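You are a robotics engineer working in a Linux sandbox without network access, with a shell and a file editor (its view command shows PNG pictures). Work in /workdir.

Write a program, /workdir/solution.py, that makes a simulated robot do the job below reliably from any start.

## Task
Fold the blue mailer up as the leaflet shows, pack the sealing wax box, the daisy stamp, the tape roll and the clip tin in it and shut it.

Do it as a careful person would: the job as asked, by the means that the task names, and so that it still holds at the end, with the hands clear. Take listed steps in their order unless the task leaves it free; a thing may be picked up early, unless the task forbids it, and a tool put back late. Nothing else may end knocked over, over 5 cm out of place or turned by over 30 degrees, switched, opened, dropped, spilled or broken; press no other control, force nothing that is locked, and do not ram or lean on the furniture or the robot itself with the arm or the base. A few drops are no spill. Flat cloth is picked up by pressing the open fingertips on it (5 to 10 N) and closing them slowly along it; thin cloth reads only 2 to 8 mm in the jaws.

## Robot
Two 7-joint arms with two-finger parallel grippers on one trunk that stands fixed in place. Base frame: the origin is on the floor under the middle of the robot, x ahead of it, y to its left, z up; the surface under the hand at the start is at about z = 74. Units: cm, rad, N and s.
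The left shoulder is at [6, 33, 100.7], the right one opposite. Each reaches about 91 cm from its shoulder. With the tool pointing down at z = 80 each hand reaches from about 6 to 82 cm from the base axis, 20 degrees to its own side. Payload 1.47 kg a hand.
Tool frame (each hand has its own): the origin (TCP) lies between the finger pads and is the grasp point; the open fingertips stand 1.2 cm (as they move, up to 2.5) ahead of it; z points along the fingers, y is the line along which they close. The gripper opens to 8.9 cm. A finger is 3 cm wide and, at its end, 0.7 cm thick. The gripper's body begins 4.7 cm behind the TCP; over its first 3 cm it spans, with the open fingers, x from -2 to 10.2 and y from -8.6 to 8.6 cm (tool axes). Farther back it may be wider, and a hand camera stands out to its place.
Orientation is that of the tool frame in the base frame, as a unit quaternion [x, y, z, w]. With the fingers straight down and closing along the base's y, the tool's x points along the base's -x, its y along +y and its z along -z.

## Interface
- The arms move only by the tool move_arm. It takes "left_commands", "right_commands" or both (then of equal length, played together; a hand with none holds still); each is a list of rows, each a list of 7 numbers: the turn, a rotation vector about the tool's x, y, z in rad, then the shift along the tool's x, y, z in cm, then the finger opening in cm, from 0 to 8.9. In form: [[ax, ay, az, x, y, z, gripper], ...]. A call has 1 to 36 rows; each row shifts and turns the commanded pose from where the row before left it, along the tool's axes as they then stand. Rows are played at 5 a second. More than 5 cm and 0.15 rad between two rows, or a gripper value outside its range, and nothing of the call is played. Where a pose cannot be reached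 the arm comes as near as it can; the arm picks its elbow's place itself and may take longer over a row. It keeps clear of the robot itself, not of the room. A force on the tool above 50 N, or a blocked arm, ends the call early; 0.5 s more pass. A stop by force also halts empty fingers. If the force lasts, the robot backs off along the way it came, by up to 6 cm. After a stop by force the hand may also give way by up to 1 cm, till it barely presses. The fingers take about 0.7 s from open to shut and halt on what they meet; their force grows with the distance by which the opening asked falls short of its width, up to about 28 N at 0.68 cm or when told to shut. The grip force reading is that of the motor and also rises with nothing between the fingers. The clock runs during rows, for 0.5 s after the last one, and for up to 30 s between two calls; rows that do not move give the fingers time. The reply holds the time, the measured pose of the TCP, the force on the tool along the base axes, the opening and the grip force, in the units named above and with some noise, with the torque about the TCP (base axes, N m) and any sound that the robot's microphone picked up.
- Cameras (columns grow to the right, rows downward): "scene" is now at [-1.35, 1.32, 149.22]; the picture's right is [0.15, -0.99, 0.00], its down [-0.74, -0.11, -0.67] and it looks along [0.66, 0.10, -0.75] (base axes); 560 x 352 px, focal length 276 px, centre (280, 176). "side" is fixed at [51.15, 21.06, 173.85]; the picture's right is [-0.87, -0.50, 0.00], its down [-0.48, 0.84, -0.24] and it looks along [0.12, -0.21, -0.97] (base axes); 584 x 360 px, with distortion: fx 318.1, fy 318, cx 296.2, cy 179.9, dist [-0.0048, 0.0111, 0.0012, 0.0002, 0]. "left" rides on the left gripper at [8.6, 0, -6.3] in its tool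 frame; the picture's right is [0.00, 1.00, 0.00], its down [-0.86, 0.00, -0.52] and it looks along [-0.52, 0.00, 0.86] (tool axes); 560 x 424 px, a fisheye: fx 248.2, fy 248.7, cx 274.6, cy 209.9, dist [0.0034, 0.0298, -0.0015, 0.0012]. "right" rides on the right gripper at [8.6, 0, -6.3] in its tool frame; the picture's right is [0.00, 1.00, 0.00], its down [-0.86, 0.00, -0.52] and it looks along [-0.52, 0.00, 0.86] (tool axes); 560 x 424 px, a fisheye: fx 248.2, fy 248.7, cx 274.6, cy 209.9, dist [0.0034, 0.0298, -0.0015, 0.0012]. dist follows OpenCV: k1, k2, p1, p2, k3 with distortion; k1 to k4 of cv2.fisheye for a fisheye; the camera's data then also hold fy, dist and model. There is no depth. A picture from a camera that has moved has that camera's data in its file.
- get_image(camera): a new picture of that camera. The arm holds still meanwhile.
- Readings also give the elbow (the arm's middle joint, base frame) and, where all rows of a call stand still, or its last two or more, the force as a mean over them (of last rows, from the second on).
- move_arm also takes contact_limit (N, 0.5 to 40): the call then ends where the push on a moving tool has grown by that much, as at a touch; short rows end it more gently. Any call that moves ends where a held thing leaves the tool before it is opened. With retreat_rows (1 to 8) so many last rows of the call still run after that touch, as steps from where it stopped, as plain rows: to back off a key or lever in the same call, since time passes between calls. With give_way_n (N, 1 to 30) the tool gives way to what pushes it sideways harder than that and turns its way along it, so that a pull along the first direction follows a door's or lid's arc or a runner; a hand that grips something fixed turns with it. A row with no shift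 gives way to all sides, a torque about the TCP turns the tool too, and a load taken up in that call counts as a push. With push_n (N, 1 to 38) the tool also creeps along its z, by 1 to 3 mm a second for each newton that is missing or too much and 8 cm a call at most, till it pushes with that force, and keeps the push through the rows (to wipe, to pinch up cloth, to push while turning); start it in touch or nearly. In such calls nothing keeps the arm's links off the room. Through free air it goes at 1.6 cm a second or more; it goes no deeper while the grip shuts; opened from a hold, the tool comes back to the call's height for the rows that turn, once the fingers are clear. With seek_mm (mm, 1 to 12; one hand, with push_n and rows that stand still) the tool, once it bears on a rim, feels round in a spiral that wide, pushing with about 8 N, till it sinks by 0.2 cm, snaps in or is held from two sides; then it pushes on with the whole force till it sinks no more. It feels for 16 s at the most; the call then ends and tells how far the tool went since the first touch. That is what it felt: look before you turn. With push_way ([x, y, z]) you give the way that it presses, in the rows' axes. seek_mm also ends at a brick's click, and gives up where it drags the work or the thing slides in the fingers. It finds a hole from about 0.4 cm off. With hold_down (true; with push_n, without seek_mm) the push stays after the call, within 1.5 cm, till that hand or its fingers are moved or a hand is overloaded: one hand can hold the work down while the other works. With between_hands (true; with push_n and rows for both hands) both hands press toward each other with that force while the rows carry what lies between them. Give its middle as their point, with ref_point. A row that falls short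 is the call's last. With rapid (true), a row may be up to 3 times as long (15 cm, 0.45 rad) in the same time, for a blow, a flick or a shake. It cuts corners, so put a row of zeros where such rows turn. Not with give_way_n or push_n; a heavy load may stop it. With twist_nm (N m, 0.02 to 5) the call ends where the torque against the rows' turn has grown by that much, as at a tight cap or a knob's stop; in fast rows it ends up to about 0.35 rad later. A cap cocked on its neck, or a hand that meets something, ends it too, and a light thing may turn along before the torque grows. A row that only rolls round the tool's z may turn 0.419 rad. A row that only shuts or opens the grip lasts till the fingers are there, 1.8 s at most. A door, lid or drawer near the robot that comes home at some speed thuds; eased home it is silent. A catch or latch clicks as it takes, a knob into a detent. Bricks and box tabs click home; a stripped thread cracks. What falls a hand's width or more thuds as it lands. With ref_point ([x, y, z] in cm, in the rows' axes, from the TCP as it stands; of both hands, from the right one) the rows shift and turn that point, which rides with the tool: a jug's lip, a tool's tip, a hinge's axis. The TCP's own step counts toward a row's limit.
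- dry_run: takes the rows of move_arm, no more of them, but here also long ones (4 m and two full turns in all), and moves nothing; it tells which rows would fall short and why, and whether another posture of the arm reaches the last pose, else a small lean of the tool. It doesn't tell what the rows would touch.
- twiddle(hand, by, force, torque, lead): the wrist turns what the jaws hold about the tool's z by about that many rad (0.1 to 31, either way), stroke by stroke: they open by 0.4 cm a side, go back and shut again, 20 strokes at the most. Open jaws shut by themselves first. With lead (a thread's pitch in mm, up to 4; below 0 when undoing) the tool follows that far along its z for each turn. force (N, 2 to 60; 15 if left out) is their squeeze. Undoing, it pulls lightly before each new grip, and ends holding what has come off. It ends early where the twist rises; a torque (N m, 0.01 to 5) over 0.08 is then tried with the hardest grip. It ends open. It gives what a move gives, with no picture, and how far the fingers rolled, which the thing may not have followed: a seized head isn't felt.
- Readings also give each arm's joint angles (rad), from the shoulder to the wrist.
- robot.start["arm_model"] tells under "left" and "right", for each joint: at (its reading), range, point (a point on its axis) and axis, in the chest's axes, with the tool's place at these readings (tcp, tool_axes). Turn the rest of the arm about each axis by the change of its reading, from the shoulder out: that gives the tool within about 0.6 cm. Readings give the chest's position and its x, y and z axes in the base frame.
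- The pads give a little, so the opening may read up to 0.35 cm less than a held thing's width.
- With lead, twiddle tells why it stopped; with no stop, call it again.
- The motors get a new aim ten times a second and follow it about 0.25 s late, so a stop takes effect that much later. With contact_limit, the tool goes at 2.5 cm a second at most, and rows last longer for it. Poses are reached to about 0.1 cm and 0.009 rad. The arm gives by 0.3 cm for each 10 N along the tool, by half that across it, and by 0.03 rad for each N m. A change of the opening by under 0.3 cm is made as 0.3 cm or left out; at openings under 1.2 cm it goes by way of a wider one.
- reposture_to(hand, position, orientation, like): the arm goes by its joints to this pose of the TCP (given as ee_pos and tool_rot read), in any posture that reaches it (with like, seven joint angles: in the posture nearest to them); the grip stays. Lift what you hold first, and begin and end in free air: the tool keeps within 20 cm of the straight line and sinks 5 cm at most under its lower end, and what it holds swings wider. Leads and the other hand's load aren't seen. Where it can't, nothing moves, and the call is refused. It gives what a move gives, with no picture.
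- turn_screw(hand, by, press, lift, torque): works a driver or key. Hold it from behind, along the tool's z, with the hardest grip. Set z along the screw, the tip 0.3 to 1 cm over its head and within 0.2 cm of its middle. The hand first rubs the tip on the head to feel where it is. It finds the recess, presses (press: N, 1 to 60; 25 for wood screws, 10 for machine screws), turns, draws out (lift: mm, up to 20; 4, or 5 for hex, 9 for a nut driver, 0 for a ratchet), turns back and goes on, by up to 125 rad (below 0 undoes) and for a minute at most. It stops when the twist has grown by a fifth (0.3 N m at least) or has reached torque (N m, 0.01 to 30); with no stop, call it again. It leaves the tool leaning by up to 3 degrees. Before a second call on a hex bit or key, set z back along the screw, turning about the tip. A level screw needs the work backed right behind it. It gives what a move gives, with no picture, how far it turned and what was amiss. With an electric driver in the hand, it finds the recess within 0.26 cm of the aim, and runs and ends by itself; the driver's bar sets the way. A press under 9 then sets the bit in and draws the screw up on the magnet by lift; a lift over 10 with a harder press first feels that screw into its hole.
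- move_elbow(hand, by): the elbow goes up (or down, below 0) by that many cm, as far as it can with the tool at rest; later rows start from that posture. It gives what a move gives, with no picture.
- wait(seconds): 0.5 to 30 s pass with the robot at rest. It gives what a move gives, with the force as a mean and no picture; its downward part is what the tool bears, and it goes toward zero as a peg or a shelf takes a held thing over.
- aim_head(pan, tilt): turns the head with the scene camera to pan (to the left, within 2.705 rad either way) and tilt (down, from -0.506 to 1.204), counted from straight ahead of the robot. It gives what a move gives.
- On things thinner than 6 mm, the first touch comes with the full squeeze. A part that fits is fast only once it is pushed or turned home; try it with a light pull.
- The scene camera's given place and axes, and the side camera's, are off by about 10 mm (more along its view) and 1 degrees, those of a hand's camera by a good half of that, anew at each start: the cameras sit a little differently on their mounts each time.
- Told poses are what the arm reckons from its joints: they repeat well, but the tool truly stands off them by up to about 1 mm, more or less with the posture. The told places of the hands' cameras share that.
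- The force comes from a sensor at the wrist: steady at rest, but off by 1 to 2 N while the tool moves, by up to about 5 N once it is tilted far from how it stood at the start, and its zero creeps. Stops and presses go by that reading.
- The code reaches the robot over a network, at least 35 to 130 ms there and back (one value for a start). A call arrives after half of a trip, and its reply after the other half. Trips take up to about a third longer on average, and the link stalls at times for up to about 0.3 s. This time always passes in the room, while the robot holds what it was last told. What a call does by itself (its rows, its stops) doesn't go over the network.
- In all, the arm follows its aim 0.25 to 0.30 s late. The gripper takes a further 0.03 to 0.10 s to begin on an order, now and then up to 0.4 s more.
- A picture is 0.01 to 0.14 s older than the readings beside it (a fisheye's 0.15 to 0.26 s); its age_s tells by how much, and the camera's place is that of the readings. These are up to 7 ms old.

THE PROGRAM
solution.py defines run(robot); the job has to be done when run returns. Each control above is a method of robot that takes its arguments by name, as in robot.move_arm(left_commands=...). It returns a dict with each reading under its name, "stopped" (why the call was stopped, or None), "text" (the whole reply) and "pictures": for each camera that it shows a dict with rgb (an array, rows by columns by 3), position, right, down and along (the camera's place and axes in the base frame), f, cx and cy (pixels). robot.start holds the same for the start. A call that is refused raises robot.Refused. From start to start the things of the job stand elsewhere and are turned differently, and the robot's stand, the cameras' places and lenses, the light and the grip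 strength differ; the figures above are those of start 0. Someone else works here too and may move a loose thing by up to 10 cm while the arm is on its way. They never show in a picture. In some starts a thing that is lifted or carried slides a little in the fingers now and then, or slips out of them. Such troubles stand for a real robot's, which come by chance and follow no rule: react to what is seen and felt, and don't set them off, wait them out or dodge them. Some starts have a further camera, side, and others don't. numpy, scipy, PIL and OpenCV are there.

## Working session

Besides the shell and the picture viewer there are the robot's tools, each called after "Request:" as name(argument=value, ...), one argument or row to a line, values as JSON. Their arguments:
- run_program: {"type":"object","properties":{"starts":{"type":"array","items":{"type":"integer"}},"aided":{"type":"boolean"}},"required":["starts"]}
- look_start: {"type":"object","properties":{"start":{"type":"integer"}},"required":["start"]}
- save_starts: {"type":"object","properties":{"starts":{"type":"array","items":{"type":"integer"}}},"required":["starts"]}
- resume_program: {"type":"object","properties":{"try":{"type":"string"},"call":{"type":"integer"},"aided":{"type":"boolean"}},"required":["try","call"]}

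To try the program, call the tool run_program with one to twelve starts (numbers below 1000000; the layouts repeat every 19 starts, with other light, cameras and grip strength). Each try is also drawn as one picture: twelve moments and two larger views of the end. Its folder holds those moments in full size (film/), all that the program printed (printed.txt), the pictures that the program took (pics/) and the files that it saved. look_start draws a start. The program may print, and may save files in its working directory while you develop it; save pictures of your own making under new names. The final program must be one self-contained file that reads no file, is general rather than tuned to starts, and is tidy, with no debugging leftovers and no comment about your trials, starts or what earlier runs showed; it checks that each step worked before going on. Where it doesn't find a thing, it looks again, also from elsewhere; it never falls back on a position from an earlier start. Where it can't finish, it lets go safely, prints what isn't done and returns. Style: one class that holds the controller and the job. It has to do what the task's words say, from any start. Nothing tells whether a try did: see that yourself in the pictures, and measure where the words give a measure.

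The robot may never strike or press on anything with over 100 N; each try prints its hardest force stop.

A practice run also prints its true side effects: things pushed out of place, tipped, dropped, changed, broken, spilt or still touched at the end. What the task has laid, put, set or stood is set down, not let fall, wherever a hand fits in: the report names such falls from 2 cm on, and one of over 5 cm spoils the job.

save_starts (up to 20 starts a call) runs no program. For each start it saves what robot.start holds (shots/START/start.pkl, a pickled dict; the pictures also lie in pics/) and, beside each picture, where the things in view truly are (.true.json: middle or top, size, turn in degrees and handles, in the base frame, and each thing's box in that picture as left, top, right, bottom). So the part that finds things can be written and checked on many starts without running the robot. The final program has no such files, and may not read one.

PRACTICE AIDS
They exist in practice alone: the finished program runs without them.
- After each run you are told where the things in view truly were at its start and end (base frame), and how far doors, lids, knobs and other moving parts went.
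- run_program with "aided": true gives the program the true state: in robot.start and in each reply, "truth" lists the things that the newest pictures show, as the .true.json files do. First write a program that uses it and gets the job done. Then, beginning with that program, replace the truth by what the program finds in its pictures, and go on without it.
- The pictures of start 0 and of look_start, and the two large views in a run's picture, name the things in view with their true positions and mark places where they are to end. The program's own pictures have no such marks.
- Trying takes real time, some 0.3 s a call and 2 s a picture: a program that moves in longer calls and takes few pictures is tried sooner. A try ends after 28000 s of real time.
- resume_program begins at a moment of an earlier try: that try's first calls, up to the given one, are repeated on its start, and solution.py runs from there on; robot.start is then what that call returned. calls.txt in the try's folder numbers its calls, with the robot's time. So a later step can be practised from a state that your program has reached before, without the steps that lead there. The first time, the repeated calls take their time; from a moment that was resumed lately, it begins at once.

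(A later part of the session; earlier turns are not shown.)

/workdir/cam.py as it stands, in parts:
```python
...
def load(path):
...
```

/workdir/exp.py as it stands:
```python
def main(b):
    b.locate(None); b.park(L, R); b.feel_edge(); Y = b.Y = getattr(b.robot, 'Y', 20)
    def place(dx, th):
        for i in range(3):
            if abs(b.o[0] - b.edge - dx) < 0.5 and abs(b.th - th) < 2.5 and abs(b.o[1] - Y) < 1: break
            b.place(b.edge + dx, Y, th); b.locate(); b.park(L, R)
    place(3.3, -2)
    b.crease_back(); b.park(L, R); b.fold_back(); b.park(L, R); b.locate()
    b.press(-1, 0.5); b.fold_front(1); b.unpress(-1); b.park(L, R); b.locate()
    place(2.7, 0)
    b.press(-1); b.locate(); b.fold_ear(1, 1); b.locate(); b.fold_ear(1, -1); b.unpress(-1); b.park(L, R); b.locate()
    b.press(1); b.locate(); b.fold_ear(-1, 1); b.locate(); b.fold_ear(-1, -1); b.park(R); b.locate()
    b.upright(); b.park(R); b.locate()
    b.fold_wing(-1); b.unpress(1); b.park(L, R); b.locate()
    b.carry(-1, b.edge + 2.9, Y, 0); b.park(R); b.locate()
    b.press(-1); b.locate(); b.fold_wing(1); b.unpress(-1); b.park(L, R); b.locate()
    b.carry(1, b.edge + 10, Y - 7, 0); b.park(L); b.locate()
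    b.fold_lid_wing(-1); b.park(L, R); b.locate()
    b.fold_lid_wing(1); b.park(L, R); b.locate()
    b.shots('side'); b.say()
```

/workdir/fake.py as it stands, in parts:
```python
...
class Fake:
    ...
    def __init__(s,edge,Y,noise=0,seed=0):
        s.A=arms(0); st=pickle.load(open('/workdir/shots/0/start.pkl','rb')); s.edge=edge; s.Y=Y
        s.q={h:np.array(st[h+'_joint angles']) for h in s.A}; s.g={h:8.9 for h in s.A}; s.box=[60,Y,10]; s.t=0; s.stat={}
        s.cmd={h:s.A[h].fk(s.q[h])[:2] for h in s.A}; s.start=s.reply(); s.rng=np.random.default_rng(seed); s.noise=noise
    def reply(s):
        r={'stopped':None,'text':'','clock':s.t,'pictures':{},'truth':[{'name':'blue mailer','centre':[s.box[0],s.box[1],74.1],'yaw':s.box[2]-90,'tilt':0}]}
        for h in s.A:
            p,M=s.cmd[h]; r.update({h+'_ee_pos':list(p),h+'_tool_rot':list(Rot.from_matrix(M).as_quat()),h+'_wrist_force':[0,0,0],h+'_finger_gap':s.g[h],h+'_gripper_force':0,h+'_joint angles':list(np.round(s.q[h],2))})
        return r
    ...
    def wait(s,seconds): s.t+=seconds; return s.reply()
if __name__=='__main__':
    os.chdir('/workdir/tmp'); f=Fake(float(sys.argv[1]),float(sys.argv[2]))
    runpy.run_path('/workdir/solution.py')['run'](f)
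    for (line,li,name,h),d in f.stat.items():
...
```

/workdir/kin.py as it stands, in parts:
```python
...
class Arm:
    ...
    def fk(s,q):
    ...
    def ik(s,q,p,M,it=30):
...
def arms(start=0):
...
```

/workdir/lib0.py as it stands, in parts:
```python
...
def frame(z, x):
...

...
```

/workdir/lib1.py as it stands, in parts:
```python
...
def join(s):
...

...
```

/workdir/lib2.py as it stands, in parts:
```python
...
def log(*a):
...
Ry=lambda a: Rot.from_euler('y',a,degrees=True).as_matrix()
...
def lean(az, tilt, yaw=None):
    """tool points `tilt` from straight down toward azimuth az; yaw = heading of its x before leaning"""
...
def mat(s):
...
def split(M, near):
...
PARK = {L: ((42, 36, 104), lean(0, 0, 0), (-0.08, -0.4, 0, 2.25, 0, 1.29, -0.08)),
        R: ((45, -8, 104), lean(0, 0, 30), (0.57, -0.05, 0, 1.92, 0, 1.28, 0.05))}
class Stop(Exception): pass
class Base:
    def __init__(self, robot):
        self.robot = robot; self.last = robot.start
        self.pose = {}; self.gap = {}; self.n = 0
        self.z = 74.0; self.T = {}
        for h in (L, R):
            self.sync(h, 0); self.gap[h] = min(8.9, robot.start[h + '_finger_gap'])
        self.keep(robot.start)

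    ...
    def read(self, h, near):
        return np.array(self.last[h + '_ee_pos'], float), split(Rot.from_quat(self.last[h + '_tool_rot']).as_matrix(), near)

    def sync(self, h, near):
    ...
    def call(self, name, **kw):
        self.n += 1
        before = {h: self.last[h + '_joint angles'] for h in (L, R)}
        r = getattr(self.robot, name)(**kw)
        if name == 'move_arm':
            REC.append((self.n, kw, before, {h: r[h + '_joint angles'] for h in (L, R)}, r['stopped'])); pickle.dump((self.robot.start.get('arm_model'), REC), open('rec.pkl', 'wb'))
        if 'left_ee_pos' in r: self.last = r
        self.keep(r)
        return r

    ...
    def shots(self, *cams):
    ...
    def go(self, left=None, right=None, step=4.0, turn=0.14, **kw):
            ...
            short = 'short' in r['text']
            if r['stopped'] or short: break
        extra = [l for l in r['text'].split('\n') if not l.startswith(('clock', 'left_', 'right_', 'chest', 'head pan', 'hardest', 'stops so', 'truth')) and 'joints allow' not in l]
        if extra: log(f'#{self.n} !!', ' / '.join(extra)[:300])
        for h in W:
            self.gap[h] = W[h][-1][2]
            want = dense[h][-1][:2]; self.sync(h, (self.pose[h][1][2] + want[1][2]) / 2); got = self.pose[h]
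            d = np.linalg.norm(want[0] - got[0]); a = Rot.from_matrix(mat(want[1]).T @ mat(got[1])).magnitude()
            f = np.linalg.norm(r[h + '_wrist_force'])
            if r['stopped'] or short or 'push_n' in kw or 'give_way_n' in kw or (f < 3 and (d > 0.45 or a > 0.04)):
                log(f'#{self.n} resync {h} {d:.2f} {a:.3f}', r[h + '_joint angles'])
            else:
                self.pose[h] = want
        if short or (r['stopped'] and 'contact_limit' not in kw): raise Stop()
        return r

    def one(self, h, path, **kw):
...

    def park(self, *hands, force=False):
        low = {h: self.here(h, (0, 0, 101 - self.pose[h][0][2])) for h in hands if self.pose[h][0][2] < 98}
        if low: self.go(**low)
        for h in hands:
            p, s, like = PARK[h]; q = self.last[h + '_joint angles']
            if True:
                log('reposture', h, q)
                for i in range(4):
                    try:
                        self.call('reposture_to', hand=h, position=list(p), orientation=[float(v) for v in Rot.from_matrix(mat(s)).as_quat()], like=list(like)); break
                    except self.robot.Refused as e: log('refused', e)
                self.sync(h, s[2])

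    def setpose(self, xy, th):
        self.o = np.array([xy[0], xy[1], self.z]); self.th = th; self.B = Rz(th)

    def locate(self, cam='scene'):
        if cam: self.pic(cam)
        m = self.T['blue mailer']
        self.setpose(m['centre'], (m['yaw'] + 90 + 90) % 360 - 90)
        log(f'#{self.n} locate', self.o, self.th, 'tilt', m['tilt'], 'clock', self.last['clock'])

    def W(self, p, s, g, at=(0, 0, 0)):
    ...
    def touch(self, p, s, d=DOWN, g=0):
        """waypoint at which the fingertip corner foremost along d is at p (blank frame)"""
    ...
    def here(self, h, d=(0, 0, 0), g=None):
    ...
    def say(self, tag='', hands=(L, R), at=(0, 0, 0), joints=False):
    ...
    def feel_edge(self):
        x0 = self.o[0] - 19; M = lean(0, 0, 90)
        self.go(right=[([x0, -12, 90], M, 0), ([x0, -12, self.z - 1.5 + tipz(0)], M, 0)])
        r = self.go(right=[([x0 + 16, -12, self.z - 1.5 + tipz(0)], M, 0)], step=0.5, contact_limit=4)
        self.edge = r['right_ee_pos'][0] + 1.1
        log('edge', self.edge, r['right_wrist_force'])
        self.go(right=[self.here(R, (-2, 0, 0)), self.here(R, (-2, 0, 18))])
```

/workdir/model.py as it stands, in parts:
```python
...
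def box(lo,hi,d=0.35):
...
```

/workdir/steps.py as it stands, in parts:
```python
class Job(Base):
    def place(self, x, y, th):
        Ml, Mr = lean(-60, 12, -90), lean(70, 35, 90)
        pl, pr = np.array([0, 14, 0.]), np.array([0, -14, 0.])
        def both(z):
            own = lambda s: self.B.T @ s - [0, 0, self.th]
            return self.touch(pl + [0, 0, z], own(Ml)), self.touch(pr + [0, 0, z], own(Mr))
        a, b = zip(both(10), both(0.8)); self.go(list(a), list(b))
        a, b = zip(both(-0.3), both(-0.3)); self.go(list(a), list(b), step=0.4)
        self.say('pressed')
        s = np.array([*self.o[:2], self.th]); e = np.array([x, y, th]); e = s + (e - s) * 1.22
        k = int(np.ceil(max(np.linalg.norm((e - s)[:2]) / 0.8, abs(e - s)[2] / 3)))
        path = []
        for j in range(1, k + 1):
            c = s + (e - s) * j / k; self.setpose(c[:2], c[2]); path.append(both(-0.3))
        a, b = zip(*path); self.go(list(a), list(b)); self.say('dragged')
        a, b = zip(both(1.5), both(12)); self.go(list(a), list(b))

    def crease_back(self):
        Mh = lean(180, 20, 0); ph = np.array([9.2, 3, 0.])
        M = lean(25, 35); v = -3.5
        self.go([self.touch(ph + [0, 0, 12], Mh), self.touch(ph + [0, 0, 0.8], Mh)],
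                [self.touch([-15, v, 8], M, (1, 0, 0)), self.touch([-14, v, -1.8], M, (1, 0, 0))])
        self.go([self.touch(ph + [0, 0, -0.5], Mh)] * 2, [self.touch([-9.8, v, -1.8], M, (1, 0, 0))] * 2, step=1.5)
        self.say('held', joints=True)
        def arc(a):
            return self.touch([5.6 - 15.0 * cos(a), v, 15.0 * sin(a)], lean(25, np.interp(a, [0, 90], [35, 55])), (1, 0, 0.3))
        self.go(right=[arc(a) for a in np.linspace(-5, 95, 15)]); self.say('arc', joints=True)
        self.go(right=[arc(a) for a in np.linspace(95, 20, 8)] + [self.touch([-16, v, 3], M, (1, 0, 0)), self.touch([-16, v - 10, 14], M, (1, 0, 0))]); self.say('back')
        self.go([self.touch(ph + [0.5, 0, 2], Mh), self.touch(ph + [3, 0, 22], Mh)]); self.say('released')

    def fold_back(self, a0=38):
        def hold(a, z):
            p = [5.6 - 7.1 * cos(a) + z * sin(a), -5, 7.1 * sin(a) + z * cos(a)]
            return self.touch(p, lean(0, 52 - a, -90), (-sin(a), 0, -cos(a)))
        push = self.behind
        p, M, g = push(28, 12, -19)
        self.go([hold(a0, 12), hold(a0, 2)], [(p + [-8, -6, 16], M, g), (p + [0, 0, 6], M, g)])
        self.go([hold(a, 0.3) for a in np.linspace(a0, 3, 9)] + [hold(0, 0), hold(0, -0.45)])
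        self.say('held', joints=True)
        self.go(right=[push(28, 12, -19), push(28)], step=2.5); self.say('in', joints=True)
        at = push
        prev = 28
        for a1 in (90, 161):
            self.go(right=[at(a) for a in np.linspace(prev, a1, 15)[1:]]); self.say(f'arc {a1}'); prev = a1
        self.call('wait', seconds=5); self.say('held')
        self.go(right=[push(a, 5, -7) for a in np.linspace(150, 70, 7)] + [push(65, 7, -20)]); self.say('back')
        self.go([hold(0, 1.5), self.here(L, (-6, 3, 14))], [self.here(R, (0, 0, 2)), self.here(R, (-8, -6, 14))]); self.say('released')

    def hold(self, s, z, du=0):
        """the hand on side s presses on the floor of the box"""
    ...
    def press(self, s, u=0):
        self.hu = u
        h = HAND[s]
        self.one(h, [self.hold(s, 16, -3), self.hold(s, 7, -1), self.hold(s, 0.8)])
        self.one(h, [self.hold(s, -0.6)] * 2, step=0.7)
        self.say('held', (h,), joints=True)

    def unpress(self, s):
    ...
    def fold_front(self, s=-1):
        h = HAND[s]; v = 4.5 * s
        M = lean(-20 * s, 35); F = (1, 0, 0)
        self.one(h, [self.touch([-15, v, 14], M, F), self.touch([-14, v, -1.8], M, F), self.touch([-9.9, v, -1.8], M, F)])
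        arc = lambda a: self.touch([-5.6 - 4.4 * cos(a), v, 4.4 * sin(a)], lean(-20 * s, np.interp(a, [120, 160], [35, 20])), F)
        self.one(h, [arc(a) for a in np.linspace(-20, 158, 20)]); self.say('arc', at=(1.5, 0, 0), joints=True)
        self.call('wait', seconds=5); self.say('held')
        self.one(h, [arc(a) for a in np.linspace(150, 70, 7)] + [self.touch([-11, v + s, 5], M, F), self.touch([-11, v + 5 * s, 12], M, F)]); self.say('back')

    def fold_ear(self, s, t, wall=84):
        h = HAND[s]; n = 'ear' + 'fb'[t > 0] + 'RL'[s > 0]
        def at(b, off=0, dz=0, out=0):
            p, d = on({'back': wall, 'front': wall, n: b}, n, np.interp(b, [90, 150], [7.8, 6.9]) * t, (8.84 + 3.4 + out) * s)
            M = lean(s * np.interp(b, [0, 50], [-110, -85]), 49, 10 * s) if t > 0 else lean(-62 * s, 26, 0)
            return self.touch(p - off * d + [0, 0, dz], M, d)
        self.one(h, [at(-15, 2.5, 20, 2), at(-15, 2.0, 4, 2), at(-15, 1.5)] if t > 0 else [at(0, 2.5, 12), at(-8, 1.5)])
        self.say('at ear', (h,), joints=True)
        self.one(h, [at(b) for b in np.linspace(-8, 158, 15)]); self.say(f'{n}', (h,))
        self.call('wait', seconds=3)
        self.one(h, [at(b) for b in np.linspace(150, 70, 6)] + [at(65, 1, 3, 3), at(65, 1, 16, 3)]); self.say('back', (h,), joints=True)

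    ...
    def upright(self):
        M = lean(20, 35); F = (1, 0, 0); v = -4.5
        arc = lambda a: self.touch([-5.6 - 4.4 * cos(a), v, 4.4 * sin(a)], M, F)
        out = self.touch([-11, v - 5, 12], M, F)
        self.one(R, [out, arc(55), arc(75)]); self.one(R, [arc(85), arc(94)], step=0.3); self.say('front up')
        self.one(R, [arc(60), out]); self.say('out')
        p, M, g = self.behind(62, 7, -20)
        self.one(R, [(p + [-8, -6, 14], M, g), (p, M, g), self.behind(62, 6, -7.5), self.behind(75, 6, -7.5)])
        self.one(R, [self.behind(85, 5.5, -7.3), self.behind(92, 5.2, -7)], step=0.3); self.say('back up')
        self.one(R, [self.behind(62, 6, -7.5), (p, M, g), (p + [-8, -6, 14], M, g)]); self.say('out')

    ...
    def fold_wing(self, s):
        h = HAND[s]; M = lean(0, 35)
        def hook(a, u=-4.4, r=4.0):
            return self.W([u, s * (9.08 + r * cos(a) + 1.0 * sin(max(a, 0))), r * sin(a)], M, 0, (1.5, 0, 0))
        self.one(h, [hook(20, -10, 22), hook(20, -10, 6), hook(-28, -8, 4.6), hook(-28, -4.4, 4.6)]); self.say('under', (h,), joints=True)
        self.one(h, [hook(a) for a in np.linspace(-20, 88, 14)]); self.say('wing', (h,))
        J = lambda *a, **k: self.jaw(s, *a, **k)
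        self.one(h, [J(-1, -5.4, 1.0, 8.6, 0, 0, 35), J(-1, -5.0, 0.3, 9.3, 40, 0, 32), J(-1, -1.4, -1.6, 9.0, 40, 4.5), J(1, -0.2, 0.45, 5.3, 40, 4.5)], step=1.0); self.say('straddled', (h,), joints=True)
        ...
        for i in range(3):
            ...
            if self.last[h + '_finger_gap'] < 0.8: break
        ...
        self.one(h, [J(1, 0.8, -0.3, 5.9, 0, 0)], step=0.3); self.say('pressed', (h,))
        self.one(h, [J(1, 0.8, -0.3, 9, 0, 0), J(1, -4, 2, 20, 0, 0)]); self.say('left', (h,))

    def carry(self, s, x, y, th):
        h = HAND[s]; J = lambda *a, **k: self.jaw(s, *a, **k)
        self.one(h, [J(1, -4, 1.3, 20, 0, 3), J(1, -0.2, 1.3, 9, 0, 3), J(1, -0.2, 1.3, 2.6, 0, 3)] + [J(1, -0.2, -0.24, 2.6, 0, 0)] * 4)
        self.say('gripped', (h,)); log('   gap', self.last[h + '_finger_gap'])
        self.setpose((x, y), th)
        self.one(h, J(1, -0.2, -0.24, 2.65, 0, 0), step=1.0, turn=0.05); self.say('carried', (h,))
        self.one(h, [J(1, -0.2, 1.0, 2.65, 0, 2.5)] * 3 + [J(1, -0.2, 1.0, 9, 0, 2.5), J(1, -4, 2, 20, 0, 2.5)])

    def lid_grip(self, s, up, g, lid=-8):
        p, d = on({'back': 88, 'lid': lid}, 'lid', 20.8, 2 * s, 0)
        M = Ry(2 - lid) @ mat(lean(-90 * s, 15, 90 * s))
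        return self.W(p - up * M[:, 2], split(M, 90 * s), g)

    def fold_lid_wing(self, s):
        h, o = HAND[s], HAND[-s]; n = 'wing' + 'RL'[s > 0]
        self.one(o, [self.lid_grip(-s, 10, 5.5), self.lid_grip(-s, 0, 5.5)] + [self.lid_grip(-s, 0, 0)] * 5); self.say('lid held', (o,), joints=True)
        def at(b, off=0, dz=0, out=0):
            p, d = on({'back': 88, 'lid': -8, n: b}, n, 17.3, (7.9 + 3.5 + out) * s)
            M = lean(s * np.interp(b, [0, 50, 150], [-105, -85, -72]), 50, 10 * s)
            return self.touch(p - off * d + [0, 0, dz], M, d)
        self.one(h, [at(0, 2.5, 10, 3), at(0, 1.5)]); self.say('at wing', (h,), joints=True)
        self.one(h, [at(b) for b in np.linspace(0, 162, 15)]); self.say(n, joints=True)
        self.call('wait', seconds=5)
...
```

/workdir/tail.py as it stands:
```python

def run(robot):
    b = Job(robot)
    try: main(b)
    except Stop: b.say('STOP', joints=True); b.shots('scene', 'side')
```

```bash
cd /workdir && nproc && python3 - <<'E'
s=open('lib2.py').read()
i=s.index('    def park('); j=s.index('    def setpose(')
s=s[:i]+'''    def ready(self, h, key, w):
        """take the arm by its joints to the first waypoint of a move"""
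        self.key = key; p, s, g = w
        for i in range(4):
            try:
                self.call('reposture_to', hand=h, position=[float(v) for v in p], orientation=[float(v) for v in Rot.from_matrix(mat(s)).as_quat()], like=list(POSTURE.get((key, h), PARK[h][2]))); break
            except self.robot.Refused as e: log('refused', key, h, e)
        else: raise Stop()
        self.sync(h, s[2])

    def park(self, *hands):
        for h in hands: self.ready(h, 'park', (*PARK[h][:2], 0))

'''+s[j:]
s=s.replace("""        self.go(right=[([x0, -12, 90], M, 0), ([x0""","""        self.go(right=[([x0, -12, 90], M, 0), ([x0""")
open('lib2.py','w').write(s)
s=open('steps.py').read()
def rep(a,b):
    global s
    assert s.count(a)==1,(a,s.count(a)); s=s.replace(a,b)
rep("""        a, b = zip(both(10), both(0.8)); self.go(list(a), list(b))
""","""        for h, w in zip((L, R), both(14)): self.ready(h, 'drag', w)
        self.go(*both(0.8))
""")
rep("""        self.go([self.touch(ph + [0, 0, 12], Mh), self.touch(ph + [0, 0, 0.8], Mh)],
                [self.touch([-15, v, 8], M, (1, 0, 0)), self.touch([-14, v, -1.8], M, (1, 0, 0))])
""","""        self.ready(L, 'pin', self.touch(ph + [0, 0, 12], Mh)); self.ready(R, 'lift', self.touch([-15, v, 8], M, (1, 0, 0)))
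        self.go(self.touch(ph + [0, 0, 0.8], Mh), self.touch([-14, v, -1.8], M, (1, 0, 0)))
""")
rep("""        self.go([hold(a0, 12), hold(a0, 2)], [(p + [-8, -6, 16], M, g), (p + [0, 0, 6], M, g)])
""","""        self.ready(L, 'low pin', hold(a0, 12)); self.ready(R, 'behind', (p + [-8, -6, 16], M, g))
        self.go(hold(a0, 2), (p + [0, 0, 6], M, g))
""")
rep("""        self.one(h, [self.hold(s, 16, -3), self.hold(s, 7, -1), self.hold(s, 0.8)])
""","""        self.ready(h, 'hold', self.hold(s, 16, -4))
        self.one(h, [self.hold(s, 7, -1), self.hold(s, 0.8)])
""")
rep("""        self.one(h, [self.touch([-15, v, 14], M, F), self.touch([-14, v, -1.8], M, F),""","""        self.ready(h, 'front', self.touch([-15, v + 3 * s, 8], M, F))
        self.one(h, [self.touch([-14, v, -1.8], M, F),""")
rep("""        self.one(h, [at(-15, 2.5, 20, 2), at(-15, 2.0, 4, 2), at(-15, 1.5)] if t > 0 else [at(0, 2.5, 12), at(-8, 1.5)])
""","""        self.ready(h, n[:4], at(-15, 2.5, 22, 2) if t > 0 else at(0, 2.5, 12))
        self.one(h, [at(-15, 2.0, 4, 2), at(-15, 1.5)] if t > 0 else [at(-8, 1.5)])
""")
rep("""        self.one(R, [out, arc(55), arc(75)]);""","""        self.ready(R, 'front up', out); self.one(R, [arc(55), arc(75)]);""")
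rep("""        self.one(R, [(p + [-8, -6, 14], M, g), (p, M, g),""","""        self.park(R); self.ready(R, 'back up', (p + [-8, -6, 14], M, g))
        self.one(R, [(p, M, g),""")
rep("""        self.one(h, [hook(20, -10, 22), hook(20, -10, 6), hook(-28""","""        self.ready(h, 'wing', hook(20, -10, 12))
        self.one(h, [hook(20, -10, 6), hook(-28""")
rep("""J(1, -4, 2, 20, 0, 0)]); self.say('left'""","""J(1, -3, 2, 14, 0, 0)]); self.say('left'""")
rep("""        self.one(h, [J(1, -4, 1.3, 20, 0, 3), J(1, -0.2, 1.3, 9, 0, 3),""","""        self.ready(h, 'carry', J(1, -3, 1.3, 14, 0, 0))
        self.one(h, [J(1, -0.2, 1.3, 9, 0, 3),""")
rep("J(1, -4, 2, 20, 0, 2.5)]","J(1, -3, 2, 14, 0, 2.5)]")
rep("""'lid', 20.8, 2 * s, 0)
        M = Ry(2 - lid) @ mat(lean(-90 * s, 15, 90 * s))
        return self.W(p - up * M[:, 2], split(M, 90 * s), g)""","""'lid', 20.8, 3.8 * s, 0)
        M = Ry(4) @ mat(lean(-90 * s, 35, 90 * s))
        return self.W(p + [0.1 * up, 0.3 * s * up, up], split(M, 90 * s), g)""")
rep("""        self.one(o, [self.lid_grip(-s, 10, 5.5), self.lid_grip(-s, 0, 5.5)]""","""        self.ready(o, 'lid', self.lid_grip(-s, 11, 0))
        self.one(o, [self.lid_grip(-s, 10, 6)] * 3 + [self.lid_grip(-s, 0, 6)]""")
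rep("""[-105, -85, -72]), 50, 10 * s)""","""[-105, -88, -70]), 42, 10 * s)""")
rep("""        self.one(h, [at(0, 2.5, 10, 3), at(0, 1.5)]);""","""        self.ready(h, 'flap', at(0, 2.5, 12, 3)); self.one(h, [at(0, 1.5)]);""")
open('steps.py','w').write(s)
open('exp.py','w').write('''def main(b):
    b.locate(None); b.park(L, R); b.feel_edge(); Y = b.Y = getattr(b.robot, 'Y', 20); b.park(R); b.go(left=b.here(L, g=0))
    def place(dx, th):
        for i in range(3):
            if abs(b.o[0] - b.edge - dx) < 0.5 and abs(b.th - th) < 2.5 and abs(b.o[1] - Y) < 1: break
            b.place(b.edge + dx, Y, th); b.park(L, R); b.locate()
    place(3.3, -2)
    b.crease_back(); b.park(L, R); b.fold_back(); b.park(L, R); b.locate()
    b.press(1, 0.5); b.fold_front(-1); b.unpress(1); b.park(L, R); b.locate()
    place(2.7, 0)
    b.press(-1); b.locate(); b.fold_ear(1, 1); b.park(L); b.locate(); b.fold_ear(1, -1); b.unpress(-1); b.park(L, R); b.locate()
    b.press(1); b.locate(); b.fold_ear(-1, 1); b.park(R); b.locate(); b.fold_ear(-1, -1); b.park(R); b.locate()
    b.upright(); b.park(R); b.locate()
    b.fold_wing(-1); b.unpress(1); b.park(L, R); b.locate()
    b.carry(-1, b.edge + 2.9, Y, 0); b.park(R); b.locate()
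    b.press(-1); b.locate(); b.fold_wing(1); b.unpress(-1); b.park(L, R); b.locate()
    b.carry(1, b.edge + 7.5, Y - 7, 0); b.park(L); b.locate()
    b.fold_lid_wing(1); b.park(L, R); b.locate()
    b.fold_lid_wing(-1); b.park(L, R); b.locate()
    b.shots('side'); b.say()

''')
open('post.py','w').write('POSTURE = {}\n')
open('mk','w').write('cd /workdir; cat lib2.py post.py steps.py exp.py tail.py > solution.py; python3 -m py_compile solution.py\n')
E
cat > opt.py <<'E'
"""chooses the arm posture for each move: python3 opt.py [keys]"""
import sys,os,pickle,numpy as np,runpy,inspect
os.environ['OMP_NUM_THREADS']='1'
from scipy.spatial.transform import Rotation as Rot
from kin import *
from multiprocessing import Pool
np.set_printoptions(precision=2,suppress=True,linewidth=200)
A=arms(0)
class Rec:
    class Refused(Exception): pass
    def __init__(s,edge,Y):
        st=pickle.load(open('/workdir/shots/0/start.pkl','rb')); s.edge=edge; s.Y=Y; s.box=[edge+12,Y+1,12]; s.seg=[]; s.cur={}
        s.g={h:8.9 for h in A}; s.cmd={h:A[h].fk(np.array(st[h+'_joint angles']))[:2] for h in A}; s.start=s.reply()
    def reply(s):
        r={'stopped':None,'text':'heard: click, click','clock':0,'pictures':{},'truth':[{'name':'blue mailer','centre':[s.box[0],s.box[1],74.1],'yaw':s.box[2]-90,'tilt':0}]}
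        for h in A:
            p,M=s.cmd[h]; r.update({h+'_ee_pos':list(p),h+'_tool_rot':list(Rot.from_matrix(M).as_quat()),h+'_wrist_force':[0,0,0],h+'_finger_gap':s.g[h],h+'_gripper_force':0,h+'_joint angles':[0]*7})
        return r
    def move_arm(s,left_commands=None,right_commands=None,**kw):
        st=inspect.stack(0); names=[f.function for f in st]
        for h,rows in (('left',left_commands),('right',right_commands)):
            p,M=s.cmd[h]
            for r in rows or []:
                p=p+M@np.array(r[3:6]); M=M@Rot.from_rotvec(r[:3]).as_matrix(); s.g[h]=r[6]
                if np.abs(r[:6]).max()>1e-6 and h in s.cur: s.cur[h].append((p,M))
                if 'feel_edge' in names and 'contact_limit' in kw and p[0]>s.edge-1.1: break
            s.cmd[h]=(p,M)
        fr=[f.frame.f_locals for f in st if f.function in('place','carry') and 'x' in f.frame.f_locals]
        if fr: s.box=[fr[0]['x'],fr[0]['y'],fr[0]['th']]
        if 'fold_front' in names: s.box[1]=s.Y+1.1
        return s.reply()
    def reposture_to(s,hand,position,orientation,like):
        key=[f.frame.f_locals['key'] for f in inspect.stack(0) if f.function=='ready'][0]
        s.cmd[hand]=(np.array(position,float),Rot.from_quat(orientation).as_matrix()); s.cur[hand]=[s.cmd[hand]]; s.seg.append((key,hand,s.cur[hand],s.Y))
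        return s.reply()
    def get_image(s,camera): return {'truth':s.reply()['truth']}
    def wait(s,seconds): return s.reply()
def track(h,like,path,Y):
    a=A[h]; q,e,r=a.ik(like,*path[0],100); o=dict(lim=9,sig=9,err=max(e,20*r),wall=-99,inner=99,low=999,j6=9)
    for i in range(1,len(path)):
        (p0,M0),(p,M)=path[i-1],path[i]; w=Rot.from_matrix(M0.T@M).as_rotvec()
        for t in (.5,1): q,e,r=a.ik(q,p0+(p-p0)*t,M0@Rot.from_rotvec(w*t).as_matrix(),12)
        c,N,P,X=a.fk(q); J=np.vstack([np.cross(X,c-P).T/30,X.T]); sg=1 if h=='left' else -1
        o['sig']=min(o['sig'],np.linalg.svd(J,compute_uv=False)[-1]); o['lim']=min(o['lim'],np.minimum(q-a.rng[:,0],a.rng[:,1]-q).min()); o['err']=max(o['err'],e,20*r)
        o['wall']=max(o['wall'],P[3,1]+7-max(Y+45,59)); o['inner']=min(o['inner'],sg*P[3,1]); o['low']=min(o['low'],P[3,2]); o['j6']=min(o['j6'],q[5])
        if o['err']>2: break
    return o,q
def solve(arg):
    (key,h),paths,park,old=arg; rng=np.random.default_rng(0); cand={}; park=np.array(park)
    for i in range(150):
        q,e,r=A[h].ik(park+rng.normal(size=7)*[.6,.4,.6,.3,.9,.3,.9],*paths[0][0][0],60)
        if e>.1 or r>.01 or q[5]<0.05: continue
        k=(round(A[h].fk(q)[2][3,1]/4),); d=np.linalg.norm(q-park)
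        if k not in cand or d<cand[k][0]: cand[k]=(d,q)
    res=[]
    for d,q in cand.values():
        os_=[]; back=0
        for p,Y in paths:
            o,q1=track(h,q,p,Y); os_.append(o); back=max(back,np.abs(q1-park).max())
            if o['err']>2: break
        o={k:(max if k in('err','wall') else min)(x[k] for x in os_) for k in os_[0]}
        sc=min(o['sig'],.2)*10+min(o['lim'],.5)*3-o['err']-max(0,o['wall'])*.3-max(0,(22 if h=='left' else 12)-o['inner'])*.1-max(0,98-o['low'])*.1-.12*d-.12*back+min(o['j6'],.3)
        res.append((sc,q,o,back))
    if not res: return (key,h),None
    sc,q,o,back=max(res,key=lambda r:r[0])
    print(f"{key:9s}{h[0]} sc {sc:.1f} {q} "+' '.join(f'{k} {v:.2f}' for k,v in o.items())+f' back {back:.1f}',flush=True)
    return (key,h),tuple(float(v) for v in np.round(q,2))
if __name__=='__main__':
    os.chdir('/workdir/tmp'); G=runpy.run_path('/workdir/solution.py'); S={}
    for edge,Y in ((48.5,21),(46,12),(46,27),(52,16),(52,27)):
        f=Rec(edge,Y); G['run'](f)
        for key,h,path,Y in f.seg:
            if key!='park' and (len(sys.argv)<2 or key in sys.argv[1:]):
                l=S.setdefault((key,h),[])
                if not any(len(p)==len(path) and np.linalg.norm(p[-1][0]-path[-1][0])<2 and np.linalg.norm(p[0][0]-path[0][0])<2 for p,_ in l): l.append((path,Y))
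    out=dict(G['POSTURE'])
    with Pool(os.cpu_count()) as P_: out.update({k:v for k,v in P_.map(solve,[(k,v,G['PARK'][k[1]][2],out.get(k)) for k,v in S.items()],1) if v})
    open('/workdir/post.py','w').write('POSTURE = {\n'+''.join(f"    ({k!r}, {h[0].upper()}): {v},\n" for (k,h),v in out.items())+'}\n')
E
./mk; time python3 opt.py
```

```text
2
drag     r sc 2.9 [-0.03  0.71  0.73  1.64 -0.08  0.47 -1.05] lim 0.65 sig 0.23 err 0.03 wall -85.49 inner 23.87 low 109.02 j6 -0.19 back 1.5
drag     l sc 3.3 [-0.25  0.16  0.15  2.06  0.22  0.85 -1.81] lim 0.67 sig 0.23 err 0.01 wall -18.25 inner 31.92 low 123.01 j6 0.31 back 1.9
pin      l sc -1.3 [0.14 0.66 0.01 1.31 0.03 1.52 0.11] lim 0.46 sig 0.00 err 2.65 wall -25.04 inner 26.34 low 108.68 j6 1.18 back 1.8
lift     r sc 2.0 [ 0.48  0.47  0.71  2.08 -1.41  0.66  1.83] lim 0.35 sig 0.12 err 0.03 wall -74.58 inner 14.94 low 114.87 j6 0.21 back 1.6
low pin  l sc 1.1 [-0.39  0.29  0.76  2.03 -0.42  0.7  -0.98] lim 0.21 sig 0.09 err 0.03 wall -20.00 inner 26.41 low 125.05 j6 0.07 back 2.8
hold     l sc 3.4 [-0.05 -0.07  0.08  2.27  0.43  1.    1.32] lim 0.82 sig 0.31 err 0.03 wall -20.03 inner 30.92 low 124.30 j6 0.49 back 1.6
front    r sc 3.2 [ 0.81  0.31  0.3   2.2  -1.27  0.52  1.87] lim 0.62 sig 0.19 err 0.03 wall -71.70 inner 12.80 low 113.66 j6 0.31 back 1.6
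behind   r sc 3.1 [ 0.24  0.4  -0.16  1.89  1.46  1.25 -0.67] lim 0.74 sig 0.17 err 0.03 wall -72.46 inner 14.34 low 102.81 j6 0.86 back 1.4
hold     r sc 3.2 [ 0.95  0.47 -0.17  1.62  0.42  0.84  2.14] lim 0.78 sig 0.23 err 0.03 wall -70.30 inner 12.00 low 110.37 j6 0.49 back 2.2
earb     l sc -1.1 [-0.66  0.9   0.68  0.96  0.25  1.82  0.1 ] lim 0.36 sig 0.03 err 2.32 wall -3.35 inner 38.32 low 105.57 j6 0.49 back 1.9
earf     l sc 2.7 [-0.05 -0.39 -0.2   2.69  0.53  0.78 -0.6 ] lim 0.30 sig 0.18 err 0.02 wall -17.26 inner 29.74 low 127.17 j6 0.33 back 0.6
earb     r sc -0.1 [0.23 0.8  0.22 1.05 0.72 1.35 0.37] lim 0.45 sig 0.00 err 1.22 wall -80.01 inner 20.97 low 99.46 j6 0.11 back 1.2
front up r sc 3.2 [-0.18  0.55  1.31  2.22 -1.51  0.84  1.76] lim 0.62 sig 0.19 err 0.02 wall -81.81 inner 20.47 low 114.02 j6 0.51 back 1.9
earf     r sc 3.2 [-0.57  1.24  1.67  2.2  -1.51  1.08  1.71] lim 0.61 sig 0.37 err 0.02 wall -94.10 inner 29.42 low 103.07 j6 0.91 back 1.8
wing     r sc 1.4 [-0.12  0.43  1.06  2.41 -1.59  0.8   2.2 ] lim 0.54 sig 0.07 err 0.03 wall -78.54 inner 18.99 low 111.99 j6 -0.13 back 1.6
back up  r sc 3.2 [ 0.31  0.33 -0.24  2.04  1.39  1.37 -0.77] lim 0.76 sig 0.18 err 0.03 wall -76.13 inner 18.30 low 103.65 j6 1.03 back 1.5
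carry    r sc 3.4 [ 1.01  0.34 -0.12  1.9  -0.48  0.68  1.24] lim 0.93 sig 0.24 err 0.03 wall -71.10 inner 12.40 low 116.49 j6 0.32 back 1.3
carry    l sc 1.6 [-1.23 -1.01  1.24  2.62  1.36  0.93 -0.87] lim 0.49 sig 0.31 err 0.02 wall -44.00 inner 4.99 low 110.41 j6 0.67 back 1.5
lid      r sc 0.0 [0.25 0.68 0.27 1.09 0.44 1.19 1.91] lim 0.45 sig 0.00 err 1.09 wall -80.21 inner 19.96 low 107.59 j6 0.88 back 2.1
flap     l sc -1.0 [-0.2   0.8  -0.01  0.94  0.66  1.75 -0.03] lim 0.31 sig 0.00 err 1.88 wall -15.31 inner 30.80 low 105.77 j6 0.58 back 1.1
wing     l sc 0.1 [-1.45 -1.45  1.65  3.    2.24  1.31 -1.43] lim 0.09 sig 0.25 err 0.01 wall -40.69 inner 3.31 low 99.60 j6 0.81 back 1.6
lid      l sc 3.3 [-0.06  0.46  0.01  1.37  0.61  1.45  1.42] lim 1.16 sig 0.23 err 0.02 wall -20.47 inner 30.35 low 121.05 j6 1.03 back 1.6
flap     r sc -0.8 [0.15 0.81 0.17 0.98 0.62 1.39 0.32] lim 0.29 sig 0.00 err 1.62 wall -80.69 inner 22.26 low 102.58 j6 0.25 back 1.0
real	0m28.299s
user	0m51.155s
sys	0m0.309s
```

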